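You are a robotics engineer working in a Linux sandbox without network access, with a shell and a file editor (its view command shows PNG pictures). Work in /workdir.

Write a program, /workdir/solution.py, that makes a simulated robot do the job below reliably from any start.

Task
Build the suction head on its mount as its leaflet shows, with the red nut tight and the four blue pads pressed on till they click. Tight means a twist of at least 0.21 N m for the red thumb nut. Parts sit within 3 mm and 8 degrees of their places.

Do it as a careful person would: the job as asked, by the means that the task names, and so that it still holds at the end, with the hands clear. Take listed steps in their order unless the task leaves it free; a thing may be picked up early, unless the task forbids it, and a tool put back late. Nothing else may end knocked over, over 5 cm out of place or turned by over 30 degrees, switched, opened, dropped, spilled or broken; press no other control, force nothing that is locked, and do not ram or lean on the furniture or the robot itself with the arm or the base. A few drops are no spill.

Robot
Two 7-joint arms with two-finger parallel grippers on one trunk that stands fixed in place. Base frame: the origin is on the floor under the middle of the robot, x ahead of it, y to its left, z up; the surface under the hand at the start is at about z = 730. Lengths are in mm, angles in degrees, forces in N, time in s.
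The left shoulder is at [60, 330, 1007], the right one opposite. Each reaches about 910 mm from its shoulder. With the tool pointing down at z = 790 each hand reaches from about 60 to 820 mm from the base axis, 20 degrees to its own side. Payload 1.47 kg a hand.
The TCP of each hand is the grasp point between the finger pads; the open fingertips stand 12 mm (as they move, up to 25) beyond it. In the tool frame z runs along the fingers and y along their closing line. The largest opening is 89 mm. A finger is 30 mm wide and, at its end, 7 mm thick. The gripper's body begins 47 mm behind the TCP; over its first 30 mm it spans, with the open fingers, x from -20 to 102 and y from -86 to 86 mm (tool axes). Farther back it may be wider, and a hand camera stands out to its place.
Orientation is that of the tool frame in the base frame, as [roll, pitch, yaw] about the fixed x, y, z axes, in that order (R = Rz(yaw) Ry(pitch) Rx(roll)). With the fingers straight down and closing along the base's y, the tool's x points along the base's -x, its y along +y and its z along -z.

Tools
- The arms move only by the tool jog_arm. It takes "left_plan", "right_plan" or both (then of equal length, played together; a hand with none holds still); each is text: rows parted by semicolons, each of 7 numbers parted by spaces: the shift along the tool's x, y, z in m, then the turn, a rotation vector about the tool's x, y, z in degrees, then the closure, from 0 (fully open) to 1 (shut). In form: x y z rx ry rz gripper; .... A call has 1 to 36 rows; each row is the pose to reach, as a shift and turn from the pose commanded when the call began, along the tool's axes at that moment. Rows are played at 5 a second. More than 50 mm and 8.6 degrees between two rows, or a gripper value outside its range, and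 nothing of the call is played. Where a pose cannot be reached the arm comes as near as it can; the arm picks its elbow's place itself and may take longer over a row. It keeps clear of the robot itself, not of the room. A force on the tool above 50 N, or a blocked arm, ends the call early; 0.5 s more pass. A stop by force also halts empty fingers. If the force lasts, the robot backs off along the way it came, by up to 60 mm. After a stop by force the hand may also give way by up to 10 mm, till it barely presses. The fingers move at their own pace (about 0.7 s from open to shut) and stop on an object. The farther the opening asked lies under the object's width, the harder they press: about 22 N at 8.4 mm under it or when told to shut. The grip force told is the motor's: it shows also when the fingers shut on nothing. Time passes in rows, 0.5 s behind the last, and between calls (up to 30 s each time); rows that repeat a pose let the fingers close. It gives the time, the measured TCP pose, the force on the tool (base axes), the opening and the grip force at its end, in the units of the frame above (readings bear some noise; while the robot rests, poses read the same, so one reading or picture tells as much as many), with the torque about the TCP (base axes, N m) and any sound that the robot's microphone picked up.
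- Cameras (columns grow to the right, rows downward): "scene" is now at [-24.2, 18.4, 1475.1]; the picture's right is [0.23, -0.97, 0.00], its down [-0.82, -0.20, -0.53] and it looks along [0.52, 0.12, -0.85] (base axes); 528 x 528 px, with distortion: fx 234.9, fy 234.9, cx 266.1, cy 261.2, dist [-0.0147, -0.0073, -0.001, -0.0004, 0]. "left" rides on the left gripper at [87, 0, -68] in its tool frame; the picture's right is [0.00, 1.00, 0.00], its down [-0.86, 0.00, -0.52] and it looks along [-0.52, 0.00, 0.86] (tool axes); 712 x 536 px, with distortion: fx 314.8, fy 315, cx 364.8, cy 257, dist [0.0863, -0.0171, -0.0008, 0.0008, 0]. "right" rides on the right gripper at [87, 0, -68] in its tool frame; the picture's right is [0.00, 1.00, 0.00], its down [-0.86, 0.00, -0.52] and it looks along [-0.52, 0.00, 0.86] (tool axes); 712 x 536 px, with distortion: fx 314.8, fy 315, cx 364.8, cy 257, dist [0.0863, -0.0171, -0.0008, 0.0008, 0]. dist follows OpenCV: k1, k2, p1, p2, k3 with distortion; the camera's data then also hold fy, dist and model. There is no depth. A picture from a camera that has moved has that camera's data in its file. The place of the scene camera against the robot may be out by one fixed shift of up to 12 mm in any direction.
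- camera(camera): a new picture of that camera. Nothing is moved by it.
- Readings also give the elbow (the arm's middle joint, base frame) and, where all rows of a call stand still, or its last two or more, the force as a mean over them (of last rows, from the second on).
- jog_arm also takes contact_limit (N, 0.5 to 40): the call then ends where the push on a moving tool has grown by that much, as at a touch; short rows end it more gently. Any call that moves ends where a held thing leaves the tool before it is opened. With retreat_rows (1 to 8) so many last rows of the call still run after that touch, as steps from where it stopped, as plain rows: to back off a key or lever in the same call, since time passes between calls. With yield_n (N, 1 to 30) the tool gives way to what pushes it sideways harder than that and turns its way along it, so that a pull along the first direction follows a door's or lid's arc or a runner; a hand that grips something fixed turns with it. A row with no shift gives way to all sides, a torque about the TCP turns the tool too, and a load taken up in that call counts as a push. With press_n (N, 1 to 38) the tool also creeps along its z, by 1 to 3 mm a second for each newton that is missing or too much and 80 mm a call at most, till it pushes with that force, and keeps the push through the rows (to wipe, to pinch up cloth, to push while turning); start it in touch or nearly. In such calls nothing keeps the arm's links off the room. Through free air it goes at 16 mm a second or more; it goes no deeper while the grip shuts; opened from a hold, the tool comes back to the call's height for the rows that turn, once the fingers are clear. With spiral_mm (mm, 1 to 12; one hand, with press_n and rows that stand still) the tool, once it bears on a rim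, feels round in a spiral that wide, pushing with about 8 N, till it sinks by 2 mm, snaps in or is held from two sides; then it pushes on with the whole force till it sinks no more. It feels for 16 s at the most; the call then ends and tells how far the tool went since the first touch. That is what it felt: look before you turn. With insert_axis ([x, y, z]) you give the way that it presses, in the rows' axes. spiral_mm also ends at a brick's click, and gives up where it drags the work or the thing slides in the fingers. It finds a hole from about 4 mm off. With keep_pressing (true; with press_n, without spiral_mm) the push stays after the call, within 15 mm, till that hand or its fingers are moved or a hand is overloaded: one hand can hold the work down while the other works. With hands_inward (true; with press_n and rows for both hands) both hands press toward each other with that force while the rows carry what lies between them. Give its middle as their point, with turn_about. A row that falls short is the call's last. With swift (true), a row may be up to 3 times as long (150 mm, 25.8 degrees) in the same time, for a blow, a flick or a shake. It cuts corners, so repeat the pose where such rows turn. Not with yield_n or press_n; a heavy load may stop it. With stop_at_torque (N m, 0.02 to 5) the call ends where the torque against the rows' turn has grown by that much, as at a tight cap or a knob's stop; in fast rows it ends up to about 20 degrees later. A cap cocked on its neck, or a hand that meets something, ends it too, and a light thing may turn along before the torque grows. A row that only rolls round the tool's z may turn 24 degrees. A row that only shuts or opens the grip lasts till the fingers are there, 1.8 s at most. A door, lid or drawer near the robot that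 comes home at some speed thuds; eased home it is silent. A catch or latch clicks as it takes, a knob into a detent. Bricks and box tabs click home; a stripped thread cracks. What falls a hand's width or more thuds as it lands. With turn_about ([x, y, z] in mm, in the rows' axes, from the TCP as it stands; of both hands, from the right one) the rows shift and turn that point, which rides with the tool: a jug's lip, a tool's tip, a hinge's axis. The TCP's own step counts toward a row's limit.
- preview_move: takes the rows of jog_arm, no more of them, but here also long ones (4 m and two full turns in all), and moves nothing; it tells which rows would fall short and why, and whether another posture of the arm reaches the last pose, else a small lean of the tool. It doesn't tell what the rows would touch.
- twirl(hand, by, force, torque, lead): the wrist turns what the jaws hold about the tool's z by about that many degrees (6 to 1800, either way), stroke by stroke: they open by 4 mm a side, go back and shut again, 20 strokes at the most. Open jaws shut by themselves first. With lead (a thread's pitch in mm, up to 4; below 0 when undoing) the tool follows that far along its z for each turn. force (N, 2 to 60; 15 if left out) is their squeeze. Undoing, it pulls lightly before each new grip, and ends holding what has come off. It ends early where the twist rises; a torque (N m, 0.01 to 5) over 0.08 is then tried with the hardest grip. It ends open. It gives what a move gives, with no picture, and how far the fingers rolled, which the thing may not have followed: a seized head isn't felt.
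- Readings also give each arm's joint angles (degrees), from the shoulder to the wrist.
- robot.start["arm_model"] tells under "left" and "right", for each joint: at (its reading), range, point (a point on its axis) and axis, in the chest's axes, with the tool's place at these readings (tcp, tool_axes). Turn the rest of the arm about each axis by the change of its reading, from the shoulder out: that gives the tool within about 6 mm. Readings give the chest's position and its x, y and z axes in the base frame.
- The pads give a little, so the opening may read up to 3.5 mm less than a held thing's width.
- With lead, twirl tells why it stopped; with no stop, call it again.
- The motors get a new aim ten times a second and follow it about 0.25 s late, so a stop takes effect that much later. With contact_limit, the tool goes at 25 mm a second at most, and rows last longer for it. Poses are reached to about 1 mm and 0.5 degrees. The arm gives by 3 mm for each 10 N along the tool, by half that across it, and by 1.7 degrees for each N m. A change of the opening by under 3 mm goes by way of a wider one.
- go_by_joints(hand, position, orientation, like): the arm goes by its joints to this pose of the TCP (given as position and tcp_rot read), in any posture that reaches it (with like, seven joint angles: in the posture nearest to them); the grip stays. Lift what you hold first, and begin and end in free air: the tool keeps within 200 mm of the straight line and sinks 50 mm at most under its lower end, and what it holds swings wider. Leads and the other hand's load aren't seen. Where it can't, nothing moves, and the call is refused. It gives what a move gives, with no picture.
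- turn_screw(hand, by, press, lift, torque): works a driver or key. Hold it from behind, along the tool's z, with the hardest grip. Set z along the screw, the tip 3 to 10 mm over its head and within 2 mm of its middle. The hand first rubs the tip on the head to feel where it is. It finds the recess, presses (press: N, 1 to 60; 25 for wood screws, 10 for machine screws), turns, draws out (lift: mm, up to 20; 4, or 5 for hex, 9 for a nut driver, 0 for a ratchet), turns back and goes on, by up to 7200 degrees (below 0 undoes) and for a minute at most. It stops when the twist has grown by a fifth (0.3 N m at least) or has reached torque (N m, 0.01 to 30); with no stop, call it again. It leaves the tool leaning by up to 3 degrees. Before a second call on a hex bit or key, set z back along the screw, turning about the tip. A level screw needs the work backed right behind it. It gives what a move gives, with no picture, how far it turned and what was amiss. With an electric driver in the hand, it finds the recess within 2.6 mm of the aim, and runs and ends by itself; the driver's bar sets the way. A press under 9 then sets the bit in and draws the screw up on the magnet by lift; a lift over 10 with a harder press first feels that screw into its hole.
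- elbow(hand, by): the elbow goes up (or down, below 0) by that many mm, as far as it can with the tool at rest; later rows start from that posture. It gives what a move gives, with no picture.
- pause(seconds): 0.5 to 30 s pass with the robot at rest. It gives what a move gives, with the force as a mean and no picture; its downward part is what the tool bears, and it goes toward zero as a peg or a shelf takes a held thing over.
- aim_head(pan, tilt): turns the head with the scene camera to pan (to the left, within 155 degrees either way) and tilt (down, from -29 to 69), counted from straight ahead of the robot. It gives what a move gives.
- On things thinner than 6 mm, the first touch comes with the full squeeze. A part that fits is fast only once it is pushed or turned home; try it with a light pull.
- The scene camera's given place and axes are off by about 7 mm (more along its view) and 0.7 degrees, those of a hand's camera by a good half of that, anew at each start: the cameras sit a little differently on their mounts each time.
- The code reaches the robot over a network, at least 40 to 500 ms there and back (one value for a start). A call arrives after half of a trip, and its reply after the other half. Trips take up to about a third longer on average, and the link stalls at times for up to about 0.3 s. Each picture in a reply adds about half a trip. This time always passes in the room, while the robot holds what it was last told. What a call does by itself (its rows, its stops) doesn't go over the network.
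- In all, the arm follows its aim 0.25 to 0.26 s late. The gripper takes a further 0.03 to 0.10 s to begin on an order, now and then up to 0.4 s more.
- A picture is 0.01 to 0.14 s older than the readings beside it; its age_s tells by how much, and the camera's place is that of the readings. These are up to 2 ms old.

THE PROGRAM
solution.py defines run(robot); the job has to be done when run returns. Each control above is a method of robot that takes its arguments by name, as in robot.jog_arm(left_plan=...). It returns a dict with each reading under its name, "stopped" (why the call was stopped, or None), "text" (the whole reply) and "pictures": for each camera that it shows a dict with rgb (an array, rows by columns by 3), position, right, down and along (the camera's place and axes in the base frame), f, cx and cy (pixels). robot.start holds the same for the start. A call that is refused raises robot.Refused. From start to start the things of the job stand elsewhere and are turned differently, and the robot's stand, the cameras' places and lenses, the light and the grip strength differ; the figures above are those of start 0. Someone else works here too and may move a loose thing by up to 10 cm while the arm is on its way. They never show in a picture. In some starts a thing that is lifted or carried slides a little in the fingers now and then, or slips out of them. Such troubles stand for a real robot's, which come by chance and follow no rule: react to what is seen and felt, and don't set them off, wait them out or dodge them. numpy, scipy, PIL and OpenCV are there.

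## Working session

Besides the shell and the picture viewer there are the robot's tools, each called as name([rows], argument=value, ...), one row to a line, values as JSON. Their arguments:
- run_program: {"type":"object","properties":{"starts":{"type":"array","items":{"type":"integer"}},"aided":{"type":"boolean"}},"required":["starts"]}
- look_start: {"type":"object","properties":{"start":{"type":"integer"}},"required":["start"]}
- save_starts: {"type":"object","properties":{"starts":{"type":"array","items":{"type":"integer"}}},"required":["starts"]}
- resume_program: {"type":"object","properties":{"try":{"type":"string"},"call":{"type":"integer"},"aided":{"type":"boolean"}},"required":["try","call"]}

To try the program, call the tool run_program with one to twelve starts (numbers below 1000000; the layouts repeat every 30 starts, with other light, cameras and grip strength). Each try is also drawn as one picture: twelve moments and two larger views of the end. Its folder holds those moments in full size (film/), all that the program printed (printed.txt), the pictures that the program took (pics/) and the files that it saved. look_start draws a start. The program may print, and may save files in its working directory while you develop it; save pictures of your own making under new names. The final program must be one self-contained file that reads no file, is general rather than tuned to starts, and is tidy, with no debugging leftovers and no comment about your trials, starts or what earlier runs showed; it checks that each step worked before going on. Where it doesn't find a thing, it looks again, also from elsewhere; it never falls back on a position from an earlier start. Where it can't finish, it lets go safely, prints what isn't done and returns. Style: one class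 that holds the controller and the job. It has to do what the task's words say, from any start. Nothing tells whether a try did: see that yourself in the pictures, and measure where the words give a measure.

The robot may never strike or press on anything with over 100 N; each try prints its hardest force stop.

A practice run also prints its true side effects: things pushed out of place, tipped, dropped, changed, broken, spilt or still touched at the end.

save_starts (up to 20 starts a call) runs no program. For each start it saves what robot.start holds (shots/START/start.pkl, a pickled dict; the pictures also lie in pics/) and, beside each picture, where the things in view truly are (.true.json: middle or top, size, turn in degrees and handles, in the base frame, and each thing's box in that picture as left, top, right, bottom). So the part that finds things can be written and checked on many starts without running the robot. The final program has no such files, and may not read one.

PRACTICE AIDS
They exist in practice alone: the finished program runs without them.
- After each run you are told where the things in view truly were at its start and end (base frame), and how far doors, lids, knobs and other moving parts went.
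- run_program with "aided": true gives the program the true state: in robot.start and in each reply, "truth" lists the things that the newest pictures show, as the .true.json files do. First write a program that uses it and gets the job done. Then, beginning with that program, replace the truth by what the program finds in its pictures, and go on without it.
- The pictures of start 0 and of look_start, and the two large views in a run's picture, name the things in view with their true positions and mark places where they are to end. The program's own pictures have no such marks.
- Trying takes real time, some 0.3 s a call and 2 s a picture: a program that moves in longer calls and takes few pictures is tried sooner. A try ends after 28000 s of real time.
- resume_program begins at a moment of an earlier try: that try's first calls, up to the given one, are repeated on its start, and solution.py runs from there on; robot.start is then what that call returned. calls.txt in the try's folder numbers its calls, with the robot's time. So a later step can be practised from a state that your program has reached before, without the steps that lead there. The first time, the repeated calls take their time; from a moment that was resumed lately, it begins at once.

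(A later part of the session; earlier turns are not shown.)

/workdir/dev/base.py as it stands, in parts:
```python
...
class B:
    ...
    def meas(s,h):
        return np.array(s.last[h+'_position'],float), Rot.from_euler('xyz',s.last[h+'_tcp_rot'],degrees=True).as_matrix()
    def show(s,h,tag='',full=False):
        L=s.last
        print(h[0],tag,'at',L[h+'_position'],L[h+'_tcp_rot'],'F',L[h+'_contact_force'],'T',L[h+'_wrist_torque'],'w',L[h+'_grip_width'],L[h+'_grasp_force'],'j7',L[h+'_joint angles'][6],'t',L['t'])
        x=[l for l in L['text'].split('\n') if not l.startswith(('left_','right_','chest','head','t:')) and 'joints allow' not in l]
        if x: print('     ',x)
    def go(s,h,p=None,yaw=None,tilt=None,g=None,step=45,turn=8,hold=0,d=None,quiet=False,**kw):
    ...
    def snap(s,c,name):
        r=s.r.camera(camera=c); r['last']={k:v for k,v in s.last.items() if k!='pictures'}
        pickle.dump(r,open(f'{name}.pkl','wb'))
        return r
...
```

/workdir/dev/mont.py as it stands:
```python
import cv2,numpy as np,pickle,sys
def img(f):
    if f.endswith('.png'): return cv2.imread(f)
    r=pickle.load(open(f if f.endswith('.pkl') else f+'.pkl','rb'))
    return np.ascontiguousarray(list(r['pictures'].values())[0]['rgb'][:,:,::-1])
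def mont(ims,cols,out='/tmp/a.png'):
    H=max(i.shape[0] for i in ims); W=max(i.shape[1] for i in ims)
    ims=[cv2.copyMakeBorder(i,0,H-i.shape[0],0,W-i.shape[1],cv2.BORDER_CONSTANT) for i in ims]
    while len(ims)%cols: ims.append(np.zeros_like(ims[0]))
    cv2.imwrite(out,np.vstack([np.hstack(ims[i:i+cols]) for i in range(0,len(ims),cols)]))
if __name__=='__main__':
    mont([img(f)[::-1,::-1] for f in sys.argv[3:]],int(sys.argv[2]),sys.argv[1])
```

View /tmp/a.png

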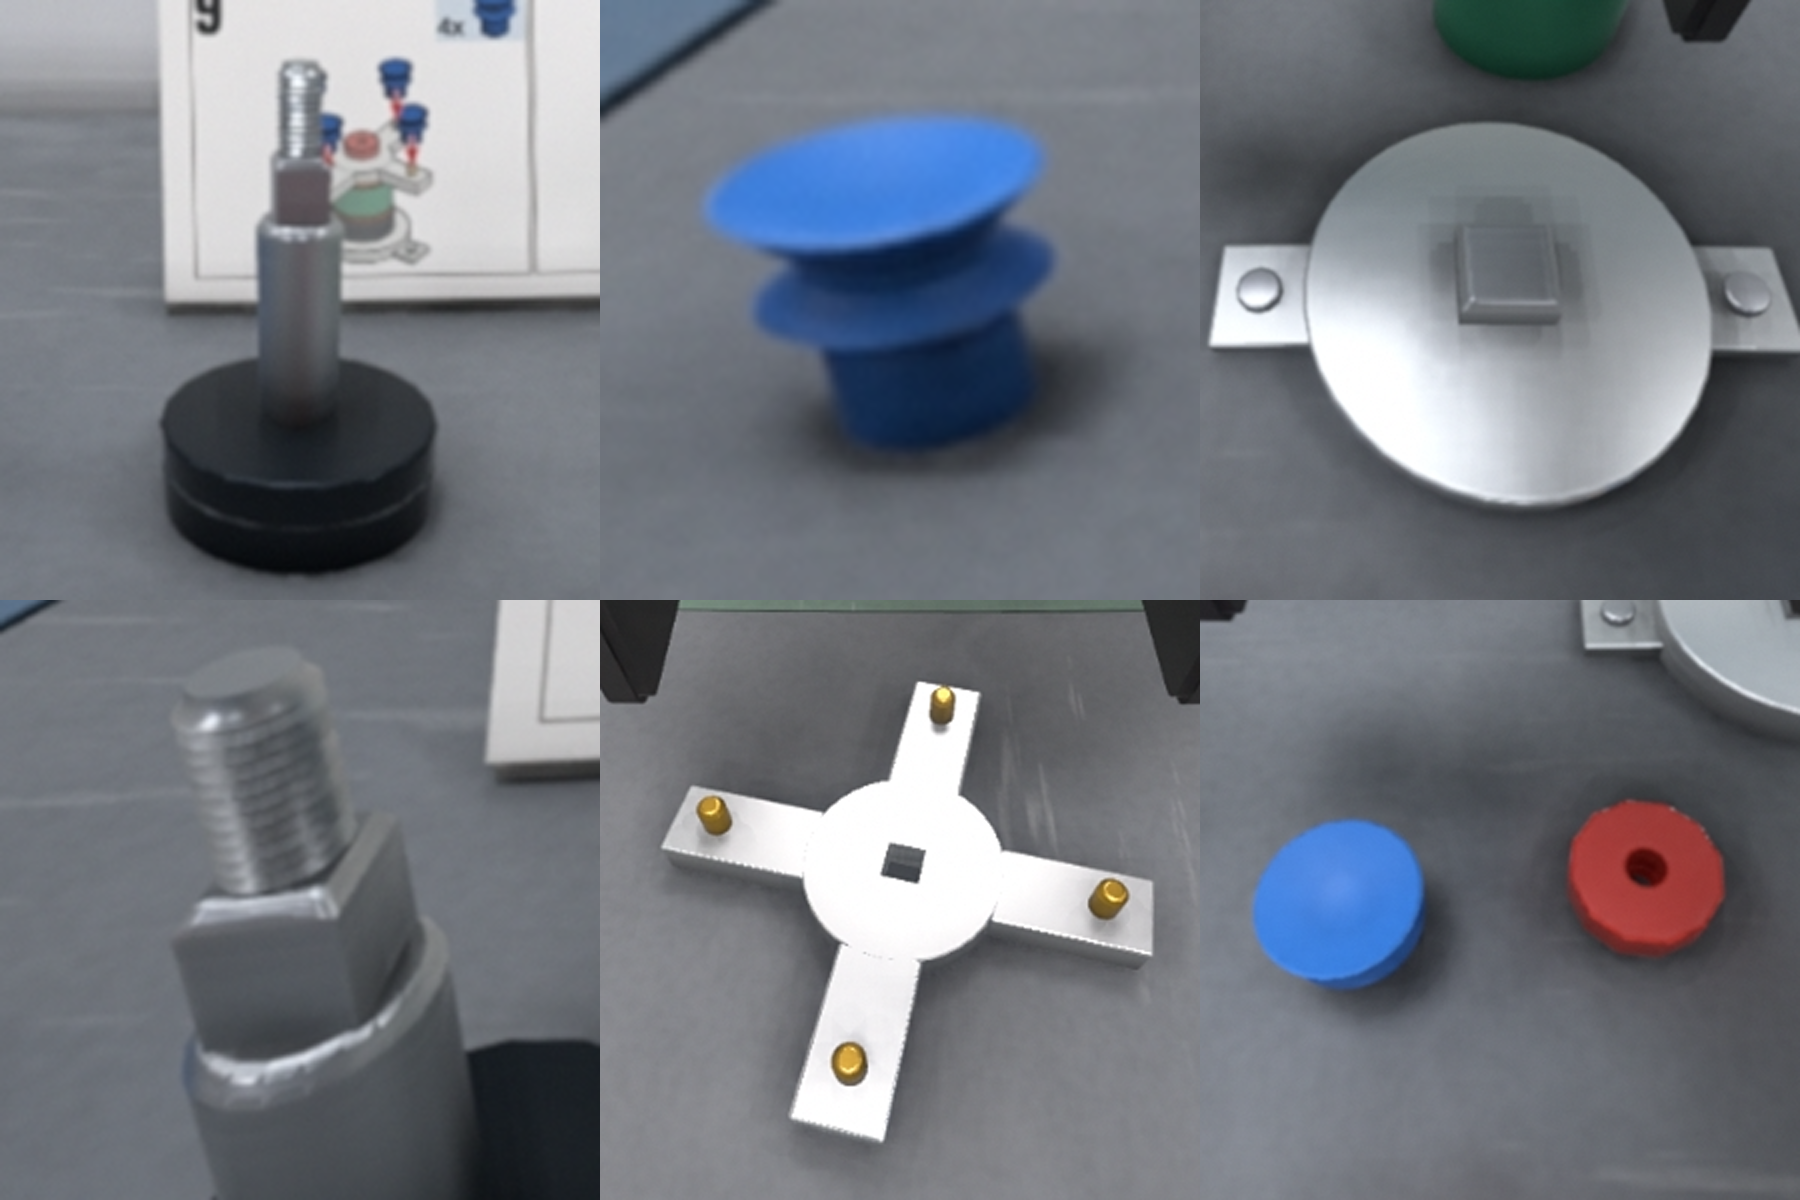

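```bash
cd /workdir; cat > dev/ba.py <<'E'
import numpy as np, cv2, pickle, sys
from scipy.spatial.transform import Rotation as Rot
from scipy.optimize import least_squares
np.set_printoptions(precision=2,suppress=True,linewidth=160)
def load(f,mode):
    r=pickle.load(open(f,'rb')); h=list(r['pictures'])[0]; p=dict(r['pictures'][h]); st=r['last']
    p['hand']=h; p['C']=np.array([p['right'],p['down'],p['along']]).T
    p['R']=Rot.from_euler('xyz',st[h+'_tcp_rot'],degrees=True).as_matrix(); p['tcp']=np.array(st[h+'_position'])
    if mode=='tcp':
        p['C']=p['R']@Rot.from_euler('xyz',[-31.13,0,90],degrees=True).as_matrix(); p['position']=p['tcp']+p['R']@[86.6,0,-67.3]
    p['im']=cv2.GaussianBlur(p['rgb'].astype(np.float32),(0,0),0.7); p['name']=f
    return p
def proj(v,P,c):
    C=v['C']@Rot.from_rotvec(np.radians(c[3:6])).as_matrix(); o=v['position']+v['C']@c[:3]
    q=(P-o)@C; x=q[:,0]/q[:,2]; y=q[:,1]/q[:,2]; r2=x*x+y*y; k1,k2,p1,p2,k3=v['dist']
    if len(c)>6: k1=k1+c[7]*0.01
    f=1+(c[6]*0.01 if len(c)>6 else 0)
    d=1+k1*r2+k2*r2*r2
    return np.c_[f*v['f']*(x*d+2*p1*x*y+p2*(r2+2*x*x))+v['cx'],f*v['fy']*(y*d+p1*(r2+2*y*y)+2*p2*x*y)+v['cy']]
def edges(v,uv,n,reach):
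    s=np.arange(-reach-1,reach+1.01,0.5)
    m=(uv[:,None]+s[None,:,None]*n[:,None]).astype(np.float32)
    pr=cv2.remap(v['im'],m[...,0],m[...,1],cv2.INTER_CUBIC,borderMode=cv2.BORDER_REPLICATE)
    g=np.linalg.norm(pr[:,2:]-pr[:,:-2],axis=2); s=s[1:-1]
    i=np.argmax((g*np.exp(-0.5*(s/reach)**2))[:,1:-1],1)+1; k=np.arange(len(i))
    for _ in range(2):
        i=np.clip(i+(g[k,i+1]>g[k,i])-(g[k,i-1]>g[k,i]).astype(int),1,len(s)-2)
    a,b,c=g[k,i-1],g[k,i],g[k,i+1]
    ok=(b>=a)&(b>=c)&(b>6)&(uv[:,0]>8)&(uv[:,0]<704)&(uv[:,1]>8)&(uv[:,1]<500)
    return s[i]+0.25*(a-c)/np.minimum(a-2*b+c,-1e-6),ok
A=np.linspace(0,2*np.pi,72,endpoint=False)
def circ(x,y,z,r): return np.c_[x+r*np.cos(A),y+r*np.sin(A),np.full(len(A),z)]
def ba(views,circles,ncam=6,verbose=True,cam=None):
    hands=['left','right']; names=list(circles)
    x=np.r_[np.zeros(2*ncam) if cam is None else cam,np.concatenate([circles[n] for n in names])].astype(float)
    def get(x,v,j): return proj(v,circ(*x[2*ncam+4*j:2*ncam+4*j+4]),x[hands.index(v['hand'])*ncam:][:ncam])
    for reach in ((10,7,4,3,2,2) if cam is None else (3,2,2)):
        obs=[]
        for v in views:
            for j in range(len(names)):
                c=x[2*ncam+4*j:][:3]; q=(c-v['position'])@v['C']
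                if q[2]<50 or np.hypot(q[0],q[1])/q[2]>1.2: continue
                uv=get(x,v,j); t=np.roll(uv,1,0)-np.roll(uv,-1,0); n=np.c_[t[:,1],-t[:,0]]; n/=np.linalg.norm(n,axis=1)[:,None]
                d,ok=edges(v,uv,n,reach)
                if ok.sum()>50: obs.append((v,j,uv+d[:,None]*n,n,ok))
        def res(x): return np.concatenate([((get(x,v,j)-e)*n).sum(1)[ok] for v,j,e,n,ok in obs]+[x[:2*ncam]*0.01])
        x=least_squares(res,x,loss='cauchy',f_scale=max(0.3,reach/8),max_nfev=8).x
    if verbose:
        print('cam',x[:ncam],x[ncam:2*ncam],'mad',np.median(abs(res(x))))
        for j,nm in enumerate(names): print(nm,x[2*ncam+4*j:][:4],sum(o[1]==j for o in obs))
        for v in views:
            o=[]
            for w,j,e,n,ok in obs:
                if w is v:
                    r=((get(x,v,j)-e)*n).sum(1)[ok]
                    s=least_squares(lambda p:np.c_[n[ok],np.ones(ok.sum())]@p-r,[0,0,0],loss='cauchy',f_scale=.3).x
                    o.append(f'{names[j][:3]} {s[0]:.1f},{s[1]:.1f},{s[2]:.1f}')
            print(v['name'][-10:],'|'.join(o))
    return x
circles={'mount':[495,140,742,40],'sleeve':[587,113,760,27],'sleevein':[587,113,760,23],'nut':[414,182,745,15.5],'pad1':[419,63,757,15],'pad2':[403,241,757,15],'pad3':[565,345,757,15],'seal':[317,221,751,27],'seal2':[322,311,751,27],'hub':[531,-53,742,24],'coupling':[557,247,750,28]}
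if __name__=='__main__':
    fs=[f'runs/006_start0/{h}{i}.pkl' for h in ('left','right') for i in range(8)]+[f'runs/006_start0/x{i}.pkl' for i in range(4)]
    for mode in sys.argv[1:]:
        views=[load(f,mode) for f in fs]
        x=ba(views,circles); np.save(f'/tmp/x_{mode}.npy',x)
E
python3 - <<'E'
import sys; sys.path.insert(0,'dev')
from ba import *
for f,uv in [('left3',(711-335,535-306)),('right4',(711-338,535-291))]:
    v=load(f'runs/006_start0/{f}.pkl','cam'); d=v['C']@[(uv[0]-v['cx'])/v['f'],(uv[1]-v['cy'])/v['f'],1]; print(v['position']+d*(748-v['position'][2])/d[2])
E
```

```text
[493.85 130.94 748.  ]
[493.17 131.86 748.  ]
```

```bash
cd /workdir; sed -i 's/\[495,140,742,40\]/[493,131,742,40]/' dev/ba.py; time python3 dev/ba.py cam tcp
```

```text
cam [ 0.66 -3.67  0.87  0.15  0.06  0.15] [ 4.49  1.71 -6.22 -0.02 -0.11  0.14] mad 0.3245520874981681
mount [495.34 127.69 741.64  41.63] 17
sleeve [587.12 111.76 760.03  22.39] 15
sleevein [587.12 111.77 760.03  22.39] 15
nut [414.06 182.2  744.52  15.49] 16
pad1 [419.21  63.04 757.04  14.94] 17
pad2 [404.39 240.99 757.01  14.96] 14
pad3 [566.34 346.78 755.12  15.09] 4
seal [316.89 221.89 750.1   26.95] 7
seal2 [322.85 311.94 750.23  26.99] 3
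hub [ 3073.48 -4835.16 -6459.41  1464.01] 1
coupling [557.53 246.43 749.57  27.28] 14
/left0.pkl mou 0.0,-0.1,-0.2|sle -0.1,-0.1,0.1|sle -0.1,-0.1,0.0|nut 0.1,-0.4,0.0|pad -0.0,-0.0,0.0|pad 0.0,-0.2,-0.0|cou -0.1,-0.6,-0.1
/left1.pkl mou -0.2,-0.1,-0.1|sle -0.2,0.0,-0.0|sle -0.2,0.0,-0.0|nut -0.1,-0.2,-0.0|pad -0.0,-0.3,-0.0|pad -0.2,-0.2,-0.0|sea -0.3,-0.4,0.0
/left2.pkl mou -0.3,-0.2,-0.0|sle -0.3,-0.0,-0.1|sle -0.3,-0.0,-0.0|nut -0.2,0.0,-0.0|pad 0.0,-0.1,0.0|pad -0.2,-0.0,-0.1|sea -0.6,-0.0,-0.1|cou -0.1,-0.7,0.2
/left3.pkl mou 0.2,0.3,-0.2|sle 0.1,0.3,0.0|sle 0.0,0.3,-0.0|nut -0.0,0.1,-0.1|pad -0.2,0.2,-0.1|pad 0.1,-0.1,-0.0|pad -0.1,0.4,-0.1|sea 0.0,0.1,-0.0|cou 0.3,0.4,-0.2
/left4.pkl mou -0.2,0.4,-0.0|nut -0.1,0.2,0.0|pad -0.3,0.3,-0.0|pad -0.2,0.4,0.1|cou -0.3,0.7,-0.2
/left5.pkl mou 0.0,0.2,-0.1|sle 0.0,0.0,0.0|sle 0.0,0.0,0.0|nut 0.1,0.1,0.0|pad 0.2,0.1,-0.1|pad 0.1,0.2,-0.0|sea 0.2,-0.1,-0.1|cou -0.1,0.2,-0.2
/left6.pkl mou 0.4,-0.1,-0.2|sle 0.5,-0.2,-0.0|sle 0.5,-0.2,-0.0|nut 0.1,0.0,0.0|pad 0.2,-0.1,0.0|pad 0.0,-0.2,-0.0|sea 0.3,-0.1,0.0|cou 0.5,-0.1,-0.1
/left7.pkl mou 0.5,0.2,-0.2|sle 0.4,0.1,0.2|sle 0.4,0.1,0.2|nut 0.5,-0.3,-0.0|pad 0.6,0.2,-0.1|pad 0.2,-0.1,-0.1|cou 0.7,0.2,-0.2
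right0.pkl mou -1.3,1.1,0.0|sle -1.3,1.1,0.0|sle -1.3,1.1,0.0|nut -1.5,0.8,0.8|pad -1.9,1.3,0.1|pad -2.1,1.2,0.1|pad -0.1,0.0,0.0|cou -0.9,1.0,-0.2
right1.pkl mou -1.1,1.1,0.1|sle -1.2,1.3,-0.1|sle -1.2,1.3,-0.1|nut -0.9,1.5,0.2|pad -1.2,1.4,0.1|cou -1.3,0.9,-0.0
right2.pkl mou -0.2,1.4,-0.1|sle -0.3,1.3,-0.1|sle -0.3,1.3,-0.1|nut -0.1,1.5,0.1|pad -0.1,1.3,0.0|pad -0.2,2.4,0.0|cou -1.1,0.3,0.2
right3.pkl mou 0.2,0.1,0.1|sle 0.4,-0.1,-0.1|sle 0.4,-0.1,-0.1|nut 0.3,-0.2,0.1|pad 0.2,0.1,0.0|pad 0.3,0.0,0.1|sea 0.2,-0.1,0.0|sea 0.3,-0.0,0.1|cou 0.1,0.2,-0.1
right4.pkl mou 0.1,0.1,0.2|sle 0.4,-0.2,-0.2|sle 0.4,-0.2,-0.2|nut 0.3,0.1,0.0|pad 0.0,0.1,0.2|pad 0.3,0.1,0.0
right5.pkl mou -0.0,-0.5,0.4|sle 0.2,-1.3,-0.1|sle 0.2,-1.3,-0.1|nut 0.1,0.1,0.0|pad 0.6,-0.0,0.1|sea 0.2,0.1,-0.0|cou -0.2,-0.9,0.0
right6.pkl mou -0.3,-1.9,0.1|sle -0.3,-2.3,-0.1|sle -0.3,-2.3,-0.1|nut -0.4,-1.9,0.2|pad -0.1,-2.1,0.2|pad -0.2,-2.0,0.2|pad 0.0,-2.1,-0.0|sea -0.2,-1.6,0.2|cou 0.1,-1.7,-0.1
right7.pkl mou -1.3,0.1,0.1|sle -1.8,-0.2,0.0|sle -1.8,-0.2,0.0|nut -0.8,-0.0,0.1|pad -1.3,-0.4,0.1|pad -0.7,0.2,0.1|pad -0.3,-0.1,0.0|sea -0.4,-0.2,-0.1|cou -1.0,0.3,-0.0
rt0/x0.pkl mou -0.3,-0.4,0.2|pad -0.1,-0.3,0.1
rt0/x1.pkl 
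rt0/x2.pkl 
rt0/x3.pkl hub 0.0,-0.0,-0.0
cam [ 0.58 -2.75  1.44  0.07 -0.02 -0.2 ] [ 2.11  0.54 -5.34 -0.28  0.29 -0.13] mad 0.5653515607118726
mount [494.84 128.27 741.6   41.46] 17
sleeve [586.62 112.53 759.    22.11] 14
sleevein [586.37 112.91 759.86  22.33] 14
nut [413.82 182.02 744.98  15.13] 16
pad1 [419.29  63.58 757.01  14.77] 16
pad2 [403.82 240.39 756.92  14.96] 12
pad3 [564.53 344.67 756.64  14.87] 4
seal [317.23 221.01 750.83  26.74] 7
seal2 [322.29 310.63 750.31  26.89] 2
hub [530.91 -52.85 742.    25.15] 0
coupling [556.05 246.65 749.61  27.1 ] 13
/left0.pkl mou 0.7,-1.6,-0.2|sle 0.4,-1.7,-0.2|sle 0.6,-1.4,0.1|nut 1.0,-1.6,-0.4|pad 0.8,-1.7,-0.1|pad 1.0,-1.5,0.1|cou 0.5,-1.9,0.0
/left1.pkl mou 0.6,-2.1,-0.0|sle 0.6,-2.0,-0.4|sle 0.7,-2.3,0.2|nut 1.0,-1.9,-0.4|pad 1.4,-1.8,0.0
/left2.pkl mou 0.6,-1.5,-0.1|sle 1.0,-2.1,-0.4|sle 0.6,-1.7,0.1|nut 0.9,-1.5,-0.4|pad 0.5,-1.4,-0.1|cou 1.6,-1.1,-0.1
/left3.pkl mou 0.7,-1.1,-0.2|sle 0.9,-1.4,-0.3|sle 0.5,-1.3,0.1|nut 0.6,-1.4,-0.4|pad 0.5,-1.3,-0.2|pad 1.1,-2.0,0.1|pad 1.8,-1.8,-0.1|sea 0.7,-1.7,-0.1|cou 1.2,-0.8,-0.2
/left4.pkl mou 0.8,-2.2,0.2|nut 0.6,-2.0,-0.5|pad 1.1,-1.7,-0.1
/left5.pkl mou 1.0,-1.7,-0.0|nut 0.9,-1.2,-0.3|pad 1.6,-1.8,-0.0|pad 1.0,-1.6,0.1|sea 1.1,-1.6,-0.1|cou 1.4,-1.8,-0.4
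/left6.pkl mou 0.9,-1.3,-0.1|sle 0.9,-2.1,-0.4|sle 0.9,-1.6,0.0|nut 0.6,-1.2,-0.3|pad 1.0,-1.7,-0.1|pad 0.1,-1.5,0.1|sea 1.2,-1.1,0.1|cou 0.8,-1.6,-0.2
/left7.pkl mou 1.1,-1.4,-0.1|sle 0.7,-2.2,0.1|sle 1.0,-1.5,0.3|nut 0.8,-1.4,-0.2|pad 1.0,-1.9,-0.2|pad 0.8,-1.7,0.1|cou 1.3,-0.8,-0.1
right0.pkl mou 0.6,0.4,-0.0|sle 0.2,-0.2,-0.3|sle 0.5,0.2,-0.0|nut 0.7,0.8,0.6|pad 0.6,0.6,-0.1|pad 0.1,0.8,0.1|pad -0.6,0.2,-0.2|cou 0.4,-0.0,-0.3
right1.pkl mou 0.1,-0.2,0.0|sle -0.3,-0.4,-0.6|sle 0.1,-0.3,-0.2|nut 0.5,0.1,-0.2|pad -0.0,-0.1,0.0|cou -0.6,-0.2,-0.3
right2.pkl mou 0.1,-0.0,-0.0|sle -0.1,-0.2,-0.5|sle 0.1,-0.0,-0.1|nut 0.2,0.2,-0.2|pad -0.2,-0.1,-0.1|pad 0.3,0.4,0.3|sea -1.1,-0.5,0.2|cou -0.5,-0.1,0.1
right3.pkl mou -0.2,0.1,-0.0|sle -0.0,0.4,-0.6|sle -0.2,0.1,-0.2|nut 0.0,-0.1,-0.2|pad -0.1,-0.2,-0.2|pad 0.0,0.3,0.2|sea -0.6,0.2,0.2|sea -1.4,0.2,0.4|cou -0.3,0.3,-0.0
right4.pkl mou 0.1,0.1,0.1|sle 0.1,0.7,-1.0|sle 0.1,0.0,-0.3|nut 0.1,0.4,-0.3|pad 0.2,-0.4,-0.2|pad -0.3,0.7,0.4
right5.pkl mou -0.3,0.4,-0.0|sle 0.8,0.5,-1.1|sle 0.1,1.1,-0.3|nut -0.1,0.5,-0.4|pad -0.6,0.1,-0.3|sea -0.1,-0.0,-0.2|cou -0.1,0.3,0.0
right6.pkl mou 0.6,0.4,-0.0|sle 1.2,0.3,-0.5|sle 0.7,0.5,-0.1|nut 0.4,-0.1,-0.3|pad 0.3,0.5,-0.2|pad 1.0,-0.6,0.1|pad 0.5,-0.2,-0.0|sea 0.3,-0.6,-0.2|cou 1.1,0.5,-0.1
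right7.pkl mou 0.1,0.2,-0.1|sle 0.1,-1.0,-0.3|sle 0.2,0.2,-0.1|nut -0.1,0.0,-0.2|pad 0.2,0.6,-0.2|pad -0.2,-0.5,0.1|pad 0.1,-0.3,0.0|sea -0.5,-0.4,-0.3|cou 0.1,-0.1,-0.1
rt0/x0.pkl mou 0.1,0.3,-0.1|pad -0.1,0.4,-0.2
rt0/x1.pkl 
rt0/x2.pkl 
rt0/x3.pkl 
real	0m18.393s
user	0m25.336s
sys	0m0.196s
```

```bash
cd /workdir; sed -i "s/((10,7,4,3,2,2) if/((10,10,10,7,7,7,5,4,3,2,2) if/; s/,'hub':\[531,-53,742,24\]//; s/'sleeve':\[587,113,760,27\],//; s/,'coupling':\[557,247,750,28\]//; s/\[493,131,742,40\]/[495,128,742,41.5]/; s/\[587,113,760,23\]/[587,113,760,22.4]/" dev/ba.py; cat > /tmp/t.py <<'E'
import sys; sys.path.insert(0,'dev')
from ba import *
for h in ('left','right'):
  for mode in ('cam','tcp'):
    print('==',h,mode)
    views=[load(f'runs/006_start0/{h}{i}.pkl',mode) for i in range(8)]
    x=ba(views,{k:v for k,v in circles.items() if k not in ('pad3','seal2')}); np.save(f'/tmp/x_{h}_{mode}.npy',x)
E
time python3 /tmp/t.py
```

```text
== left cam
cam [ 0.58 -3.73  0.14  0.14  0.1   0.04] [ 0. -0.  0. -0. -0.  0.] mad 0.1520598279442825
mount [495.51 127.48 741.46  41.88] 8
sleevein [587.61 111.78 760.05  22.46] 7
nut [413.85 182.01 744.63  15.56] 8
pad1 [419.11  62.46 756.97  15.01] 8
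pad2 [403.96 241.08 756.98  15.03] 8
seal [316.62 221.55 750.56  27.01] 3
/left0.pkl mou 0.1,0.1,-0.1|sle -0.0,0.1,0.0|nut 0.1,-0.1,0.0|pad -0.2,0.1,0.0|pad 0.0,-0.0,0.0
/left1.pkl mou 0.1,0.1,0.1|sle -0.0,0.2,-0.1|nut 0.1,0.0,-0.0|pad 0.1,-0.1,0.0|pad -0.0,0.0,-0.0|sea -0.1,-0.0,0.0
/left2.pkl mou -0.0,-0.3,0.1|sle -0.1,-0.2,-0.0|nut -0.1,0.1,-0.0|pad 0.1,-0.0,-0.0|pad -0.1,-0.1,-0.0
/left3.pkl mou 0.2,0.1,-0.0|sle -0.0,0.1,0.0|nut 0.0,0.0,-0.0|pad 0.0,0.1,-0.0|pad 0.1,-0.1,0.0|sea 0.0,0.0,-0.0
/left4.pkl mou -0.1,0.2,0.0|nut 0.0,-0.1,0.0|pad -0.4,0.1,-0.0|pad 0.0,0.0,-0.0
/left5.pkl mou -0.1,-0.2,0.1|sle -0.2,-0.1,0.0|nut 0.1,0.1,0.0|pad 0.2,-0.1,0.0|pad -0.0,0.1,-0.0
/left6.pkl mou 0.1,-0.1,-0.0|sle 0.2,-0.2,0.0|nut -0.2,-0.0,0.1|pad -0.0,-0.2,0.0|pad -0.3,-0.1,-0.0|sea -0.1,-0.1,0.0
/left7.pkl mou 0.2,0.1,-0.1|sle 0.2,0.2,0.2|nut 0.2,-0.1,0.0|pad 0.1,0.1,-0.0|pad 0.1,-0.0,-0.0
== left tcp
cam [ 0.88 -3.86  0.2   0.07  0.02  0.21] [-0.  0. -0. -0.  0.  0.] mad 0.1699848678298715
mount [494.82 128.04 741.54  41.8 ] 8
sleevein [586.87 111.96 759.83  22.43] 7
nut [413.55 182.75 744.88  15.55] 8
pad1 [418.38  63.43 757.04  14.99] 8
pad2 [403.92 241.73 757.24  15.01] 8
seal [316.6  222.46 750.77  26.96] 3
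/left0.pkl mou -0.1,-0.0,-0.1|sle -0.1,-0.0,0.0|nut -0.0,0.0,0.0|pad -0.2,0.0,0.0|pad 0.0,0.0,0.1
/left1.pkl mou -0.0,-0.2,0.0|sle -0.1,-0.2,-0.0|nut 0.0,-0.2,-0.0|pad 0.2,-0.6,-0.1|pad -0.2,-0.1,-0.0|sea 0.1,0.0,-0.1
/left2.pkl mou 0.0,-0.0,-0.0|sle 0.1,0.2,-0.1|nut 0.2,0.2,-0.1|pad 0.0,-0.2,-0.0|pad 0.3,0.0,-0.1
/left3.pkl mou 0.2,0.2,-0.0|sle -0.2,0.1,0.0|nut 0.1,0.2,-0.0|pad -0.0,0.1,-0.0|pad 0.1,0.1,-0.0|sea 0.4,-0.0,-0.0
/left4.pkl mou 0.1,-0.2,0.1|nut -0.0,-0.2,-0.0|pad -0.0,0.0,-0.0|pad -0.1,-0.3,-0.0
/left5.pkl mou 0.1,-0.1,0.0|sle 0.0,-0.1,-0.0|nut 0.2,0.0,0.0|pad 0.2,0.0,-0.0|pad 0.2,0.0,-0.0
/left6.pkl mou -0.1,0.1,0.0|sle -0.3,0.1,0.0|nut -0.2,0.3,0.1|pad -0.2,-0.1,0.1|pad -0.3,0.3,0.0|sea 0.0,0.2,0.0
/left7.pkl mou 0.1,0.0,-0.1|sle -0.0,0.0,0.2|nut 0.1,-0.1,0.0|pad -0.1,0.0,0.0|pad -0.1,-0.1,-0.1
== right cam
cam [0. 0. 0. 0. 0. 0.] [ 3.2   1.07 -4.48 -0.06  0.06 -0.1 ] mad 0.173967927901098
mount [494.9  128.5  740.11  41.5 ] 8
sleevein [586.41 113.11 758.73  22.43] 8
nut [413.53 182.54 743.09  15.35] 8
pad1 [419.17  63.72 755.5   14.87] 8
pad2 [403.72 241.18 755.34  14.88] 6
seal [316.9  221.51 748.97  26.83] 5
right0.pkl mou 0.3,0.1,-0.0|sle 0.1,0.3,0.1|nut 0.5,-0.3,0.9|pad 0.1,-0.1,-0.0|pad 0.2,0.0,-0.0
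right1.pkl mou 0.1,0.1,-0.0|sle 0.2,0.2,0.0|nut 0.4,0.3,0.0|pad 0.2,0.2,0.1
right2.pkl mou -0.0,-0.0,-0.0|sle -0.0,0.1,0.0|nut -0.1,-0.1,-0.1|pad -0.2,-0.0,0.0|pad -0.1,-0.0,0.0|sea -0.1,-0.1,-0.0
right3.pkl mou -0.2,0.1,0.0|sle -0.3,0.0,0.0|nut -0.1,-0.2,0.0|pad -0.3,-0.1,-0.1|pad 0.0,-0.0,0.0|sea -0.1,-0.1,0.1
right4.pkl mou -0.1,0.2,0.0|sle -0.2,0.0,-0.0|nut -0.1,0.2,-0.2|pad -0.2,0.1,0.1|pad -0.0,0.1,-0.1
right5.pkl mou -0.2,-0.3,0.2|sle -0.1,-0.4,0.0|nut -0.0,0.1,-0.1|pad 0.1,0.1,-0.0|sea 0.1,0.1,-0.0
right6.pkl mou 0.3,-0.3,-0.0|sle 0.4,-0.2,-0.0|nut 0.1,-0.5,-0.0|pad 0.1,-0.3,0.0|pad 0.3,-0.9,0.0|sea 0.1,-0.9,0.0
right7.pkl mou -0.0,0.0,-0.0|sle 0.1,-0.0,0.1|nut 0.1,-0.0,-0.0|pad 0.0,-0.0,-0.0|pad 0.0,0.0,0.1|sea 0.1,-0.1,-0.1
== right tcp
cam [0. 0. 0. 0. 0. 0.] [ 2.86  1.1  -5.7  -0.17  0.15 -0.27] mad 0.19856669429330473
mount [494.97 128.07 741.45  41.53] 8
sleevein [586.72 112.87 759.85  22.45] 8
nut [413.49 181.94 744.7   15.34] 8
pad1 [419.36  63.02 756.93  14.88] 8
pad2 [403.35 240.63 756.66  14.88] 6
seal [317.01 220.66 750.99  26.8 ] 5
right0.pkl mou 0.4,0.4,-0.1|sle 0.3,0.4,0.1|nut 0.5,0.4,0.8|pad 0.1,0.5,-0.1|pad 0.2,0.3,-0.1
right1.pkl mou -0.2,-0.1,-0.0|sle -0.2,-0.1,-0.0|nut 0.2,0.1,0.1|pad -0.2,0.0,0.1
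right2.pkl mou 0.1,0.1,-0.0|sle 0.2,0.2,0.0|nut 0.1,-0.0,-0.1|pad -0.1,-0.1,-0.0|pad 0.0,-0.1,0.0|sea 0.0,0.0,0.0
right3.pkl mou 0.0,0.2,-0.0|sle 0.0,0.1,-0.0|nut -0.0,-0.1,0.0|pad -0.0,-0.0,-0.1|pad 0.0,0.1,0.0|sea -0.2,0.0,0.1
right4.pkl mou 0.0,-0.1,0.0|sle -0.0,-0.3,-0.1|nut -0.0,0.1,-0.1|pad 0.1,-0.5,-0.1|pad -0.2,0.1,-0.0
right5.pkl mou -0.4,-0.0,0.0|sle -0.3,0.3,-0.1|nut -0.1,0.2,-0.2|pad -0.3,0.0,-0.1|sea -0.0,-0.1,-0.1
right6.pkl mou 0.5,0.2,-0.0|sle 0.7,0.2,-0.0|nut 0.4,-0.0,-0.0|pad 0.4,0.1,-0.0|pad 0.6,-0.4,-0.0|sea 0.2,-0.4,-0.0
right7.pkl mou -0.1,-0.1,-0.0|sle -0.2,-0.3,0.0|nut 0.1,-0.0,-0.1|pad 0.0,-0.1,-0.0|pad 0.0,-0.3,0.0|sea -0.1,0.1,-0.2
real	0m15.598s
user	0m28.304s
sys	0m0.112s
```

```bash
cd /workdir; python3 - <<'E'
s=open('dev/ba.py').read()
s=s.replace("    p['im']=","""    if mode=='hyb':
        p['R']=p['C']@Rot.from_euler('xyz',[-31.13,0,90],degrees=True).as_matrix().T; p['position']=p['tcp']+p['R']@[86.6,0,-67.3]
    p['im']=""")
open('dev/ba.py','w').write(s)
E
cat > /tmp/t.py <<'E'
import sys; sys.path.insert(0,'dev')
from ba import *
import glob
for h in ('left','right'):
    vs=[load(f,'cam') for f in sorted(glob.glob('runs/00[456]_start0/*.pkl')) if 'scene' not in f]
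    vs=[v for v in vs if v['hand']==h]
    A_=np.vstack([np.c_[v['R'],np.eye(3)] for v in vs]); b=np.concatenate([v['position']-v['tcp'] for v in vs])
    x=np.linalg.lstsq(A_,b,rcond=None)[0]; print(h,x,'rms',(A_@x-b).reshape(-1,3).std(0))
    for v in vs[::3]: print(v['tcp'],v['position']-v['tcp']-v['R']@x[:3])
    views=[load(f'runs/006_start0/{h}{i}.pkl','hyb') for i in range(8)]
    x=ba(views,{k:v for k,v in circles.items() if k not in ('pad3','seal2')}); np.save(f'/tmp/x_{h}_hyb.npy',x)
E
time python3 /tmp/t.py
```

```text
Traceback (most recent call last):
  File "/tmp/t.py", line 5, in <module>
    vs=[load(f,'cam') for f in sorted(glob.glob('runs/00[456]_start0/*.pkl')) if 'scene' not in f]
        ~~~~^^^^^^^^^
  File "/workdir/dev/ba.py", line 6, in load
    r=pickle.load(open(f,'rb')); h=list(r['pictures'])[0]; p=dict(r['pictures'][h]); st=r['last']
                                                                                        ~^^^^^^^^
KeyError: 'last'

real	0m0.310s
user	0m0.447s
sys	0m0.050s
```

```bash
cd /workdir; sed -i 's/00\[456\]/00[56]/' /tmp/t.py; python3 /tmp/t.py
```

```text
left [ 86.58   0.06 -67.68   0.41  -0.58  -0.1 ] rms [0.15 0.19 0.18]
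[588.5 249.3 860.3] [ 0.54 -0.83 -0.38]
[480.2 246.9 830.3] [ 0.72 -0.38 -0.02]
[668.6  98.  984.9] [ 0.43 -0.58  0.11]
[610.2 199.4 860.5] [ 0.33 -0.58 -0.09]
[531.1 150.  800.1] [ 0.24 -0.21 -0.28]
[340.5 258.8 802.5] [ 0.38 -0.54 -0.18]
[509.2 -13.7 889. ] [ 0.81 -0.63 -0.33]
[514.6 147.3 886.2] [ 0.18 -0.65 -0.18]
[496.2 136.6 851.7] [ 0.32 -0.5  -0.18]
cam [ 0.6  -3.95  0.66  0.07  0.11  0.07] [-0. -0.  0. -0. -0. -0.] mad 0.1611084713087442
mount [495.   128.08 741.44  41.73] 8
sleevein [586.96 112.32 759.79  22.4 ] 7
nut [413.68 182.47 744.65  15.51] 8
pad1 [418.86  63.34 756.9   14.97] 8
pad2 [403.83 241.34 756.94  14.98] 8
seal [317.12 221.65 750.95  26.85] 3
/left0.pkl mou 0.0,-0.0,-0.1|sle 0.0,-0.1,0.0|nut 0.1,-0.0,0.0|pad -0.0,0.1,0.0|pad 0.0,0.0,0.1
/left1.pkl mou 0.0,-0.1,0.0|sle 0.0,-0.1,-0.1|nut 0.1,-0.2,-0.0|pad 0.2,-0.5,-0.0|pad -0.1,-0.2,0.0|sea 0.1,0.0,-0.0
/left2.pkl mou -0.1,-0.0,-0.0|sle -0.1,0.2,-0.1|nut 0.0,0.2,-0.1|pad -0.0,-0.1,-0.0|pad 0.1,0.1,-0.1
/left3.pkl mou 0.3,0.3,-0.1|sle 0.0,0.1,0.0|nut 0.1,0.2,-0.1|pad 0.0,0.3,-0.0|pad 0.1,0.0,-0.0|sea 0.2,-0.1,-0.1
/left4.pkl mou 0.0,-0.2,0.1|nut -0.0,-0.2,-0.0|pad -0.1,-0.1,-0.0|pad 0.0,0.0,0.0
/left5.pkl mou 0.1,0.0,0.0|sle -0.1,-0.1,0.0|nut 0.1,0.1,0.0|pad 0.3,0.2,-0.0|pad 0.1,0.1,-0.0
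/left6.pkl mou -0.0,0.0,0.0|sle -0.3,0.1,0.0|nut -0.1,0.2,0.1|pad -0.0,-0.2,0.1|pad -0.2,0.2,0.0|sea 0.0,0.1,0.0
/left7.pkl mou 0.0,-0.0,-0.1|sle -0.1,-0.1,0.2|nut 0.0,-0.2,0.0|pad -0.2,-0.0,-0.0|pad -0.2,-0.1,-0.1
right [ 86.63  -0.06 -67.98  -0.31   0.32  -0.96] rms [0.17 0.16 0.11]
[529.5 -49.3 924. ] [-0.43  0.37 -0.94]
[462.7 139.5 905.4] [-0.04  0.36 -1.13]
[466.7 108.8 901.8] [-0.05  0.07 -0.94]
[463.5 169.  881. ] [-0.51  0.43 -0.78]
[485.8 -53.7 821.1] [-0.35  0.37 -1.24]
cam [0. 0. 0. 0. 0. 0.] [ 2.81  1.19 -5.19 -0.11  0.18 -0.28] mad 0.1810192575984877
mount [495.12 128.14 741.26  41.47] 8
sleevein [586.66 113.07 759.88  22.41] 8
nut [413.66 181.84 744.34  15.32] 8
pad1 [419.63  63.08 756.59  14.86] 8
pad2 [403.47 240.46 756.39  14.86] 6
seal [317.03 220.43 750.29  26.79] 5
right0.pkl mou 0.3,0.4,-0.1|sle 0.1,0.4,0.1|nut 0.5,0.3,0.7|pad 0.2,0.3,-0.1|pad 0.1,0.4,-0.1
right1.pkl mou -0.2,-0.1,-0.0|sle -0.1,-0.1,-0.0|nut 0.1,0.0,0.1|pad -0.3,0.0,0.1
right2.pkl mou 0.0,-0.1,-0.0|sle 0.1,0.1,0.0|nut -0.1,-0.2,-0.0|pad -0.1,-0.1,-0.0|pad -0.2,-0.3,0.1|sea -0.2,-0.2,0.0
right3.pkl mou 0.1,0.2,-0.0|sle 0.0,0.1,-0.0|nut 0.1,-0.1,-0.0|pad 0.0,0.0,-0.1|pad 0.1,0.2,0.0|sea 0.0,0.1,0.1
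right4.pkl mou 0.1,0.0,0.0|sle 0.0,-0.2,-0.1|nut 0.1,0.1,-0.1|pad 0.1,-0.2,-0.0|pad -0.1,0.0,-0.0
right5.pkl mou -0.4,-0.0,0.1|sle -0.5,0.3,-0.1|nut -0.2,0.2,-0.1|pad -0.3,0.1,-0.1|sea -0.0,0.0,-0.1
right6.pkl mou 0.4,0.1,-0.0|sle 0.5,0.1,-0.0|nut 0.2,-0.1,-0.0|pad 0.3,0.1,-0.0|pad 0.5,-0.4,-0.0|sea 0.2,-0.6,-0.1
right7.pkl mou -0.1,-0.1,-0.0|sle -0.1,-0.2,0.0|nut -0.0,0.0,-0.1|pad -0.0,-0.1,0.0|pad -0.0,-0.1,0.0|sea -0.0,0.1,-0.1
```

```bash
cd /workdir; cat > dev/rect.py <<'E'
import sys; sys.path.insert(0,'/workdir/dev')
from ba import *
from mont import mont
CAM={'left':np.array([0.6,-3.95,0.66,0.07,0.11,0.07]),'right':np.array([2.81,1.19,-5.19,-0.11,0.18,-0.28])}
def rect(v,c,ex,ey,half,k,grid=10):
    s=(np.arange(int(2*half*k))+0.5)/k-half
    X,Y=np.meshgrid(s,-s); P=np.array(c)+X.reshape(-1,1)*ex+Y.reshape(-1,1)*ey
    uv=proj(v,P,CAM[v['hand']]).reshape(len(s),len(s),2).astype(np.float32)
    im=cv2.remap(v['rgb'],uv[...,0],uv[...,1],cv2.INTER_CUBIC)[...,::-1].copy()
    ov=im.copy()
    for g in np.arange(-(half//grid)*grid,half,grid):
        i=int((g+half)*k); col=(0,0,255) if g==0 else (0,255,255)
        cv2.line(ov,(i,0),(i,len(s)),col); cv2.line(ov,(0,i),(len(s),i),col)
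    return cv2.addWeighted(im,.7,ov,.3,0)
def top(v,c,yaw,half,k,grid=10):
    a=np.radians(yaw); return rect(v,c,np.array([np.cos(a),np.sin(a),0]),np.array([-np.sin(a),np.cos(a),0]),half,k,grid)
def side(v,c,half,k,grid=5):
    d=np.array(c)-v['position']; ex=np.array([d[1],-d[0],0]); ex/=np.linalg.norm(ex)
    return rect(v,c,ex,np.array([0,0,1.]),half,k,grid)
E
python3 - <<'E'
import sys; sys.path.insert(0,'dev')
from rect import *
L=lambda n,r=6: load(f'runs/00{r}_start0/{n}.pkl','hyb')
mont([top(L('right4'),[495.1,128.1,742],90,75,4),top(L('x1'),[531,-53,742],167,75,4),top(L('right4'),[495.1,128.1,750],90,15,20,5),
side(L('c2',5),[557.2,246.8,780],50,6),side(L('c2',5),[565,345,745],25,12),side(L('m1',5),[557.2,246.8,800],25,12)],3)
E
```

```text
(no output)
```

View /tmp/a.png

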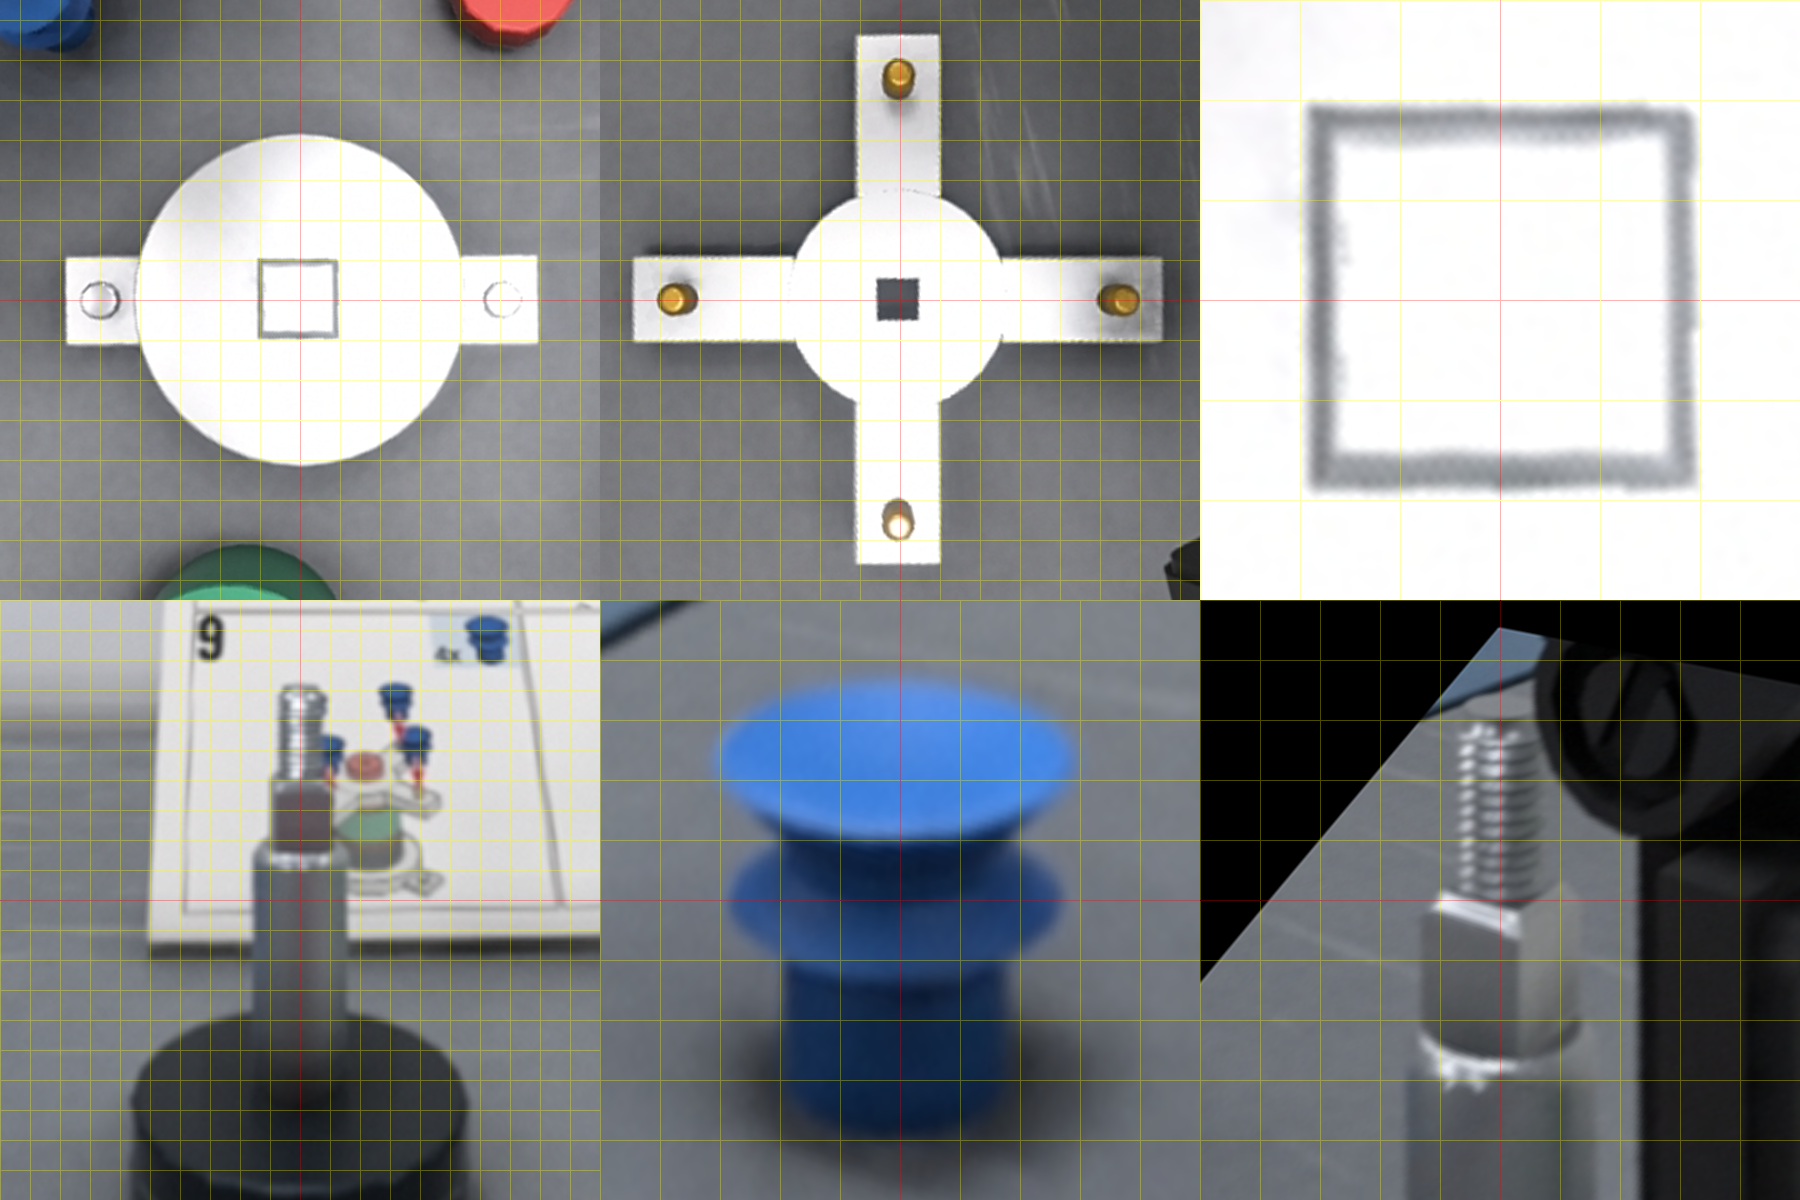

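```bash
cd /workdir; cat >> dev/base.py <<'E'
    def tru(s,name):
        print('   truth',[(t['centre'],t['yaw'],t['tilt']) for t in s.last.get('truth',{}).get('things',[]) if name in t['name']] if isinstance(s.last.get('truth'),dict) else [(t['centre'],t['yaw'],t['tilt']) for t in s.last.get('truth',[]) if name in t['name']])
    def at(s,h,p,yaw=None,tilt=None,g=None,quiet=True,**kw):
        s.go(h,p,yaw,tilt,g,hold=2,quiet=True,**kw)
        for i in range(2):
            e=np.array(p)-s.meas(h)[0]
            if np.linalg.norm(e)<0.3: break
            s.go(h,d=e,hold=1,quiet=True)
        s.show(h,f'at {np.round(p,1)}')
def tip(w): return 12+np.sqrt(55**2-(35.465-(89-w)/2)**2)-42.04
def clo(w): return float(np.clip(1-w/89,0,1))
M=np.array([495.1,128.1])
E
cat dev/base.py > solution.py; cat >> solution.py <<'E'
def run(robot):
    b=B(robot); h='left'
    b.go('right',[300,-400,1030])
    b.go(h,[466,400,1000],yaw=90); b.go(h,yaw=0)
    b.go(h,[557,247,900],-83,0,g=clo(35))
    b.at(h,[557.2,246.8,850]); b.snap(h,'c_above')
    b.at(h,[557.2,246.8,815],step=15); b.snap(h,'c_pre')
    b.go(h,g=1,hold=3); b.snap(h,'c_grip')
    b.go(h,d=[0,0,50],hold=3); b.snap(h,'c_lift'); b.tru('coupling')
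    b.at(h,[*M,850],-90); b.snap(h,'c_over'); b.tru('coupling')
    b.go(h,d=[0,0,-30],step=3,contact_limit=5); b.tru('coupling')
    b.go(h,hold=5,press_n=10); b.snap(h,'c_on'); b.tru('coupling')
    b.go(h,g=clo(35),hold=2); b.go(h,d=[0,0,80]);  b.snap(h,'c_done'); b.tru('coupling')
    def ring(name,xy,top,height,width,floor,dest,yaw,low):
        z=floor+low+tip(width)
        b.go(h,[*xy,900],yaw,0,g=clo(width+22))
        b.at(h,[*xy,z+40]); b.snap(h,name+'_above')
        b.at(h,[*xy,z],step=15)
        b.go(h,g=1,hold=3)
        b.go(h,[*xy,900],hold=3); b.snap(h,name+'_lift'); b.tru(name)
        dz=z-floor
        b.go(h,[*M,900]); b.at(h,[*M,828+8+dz]); b.snap(h,name+'_over'); b.tru(name)
        b.go(h,d=[0,0,dest-836-4],step=4,contact_limit=5); b.tru(name)
        b.go(h,hold=3); b.snap(h,name+'_on'); b.tru(name)
        b.go(h,g=clo(width+22),hold=2); b.go(h,[*M,900]); b.snap(h,name+'_done'); b.tru(name)
    ring('filter',[430,331],760,30,44,730,765,-90,10) if 0 else None
    ring('seal',[317,221.2],751,5,54,746,760,180-184,-1)
E
```

```text
(no output)
```

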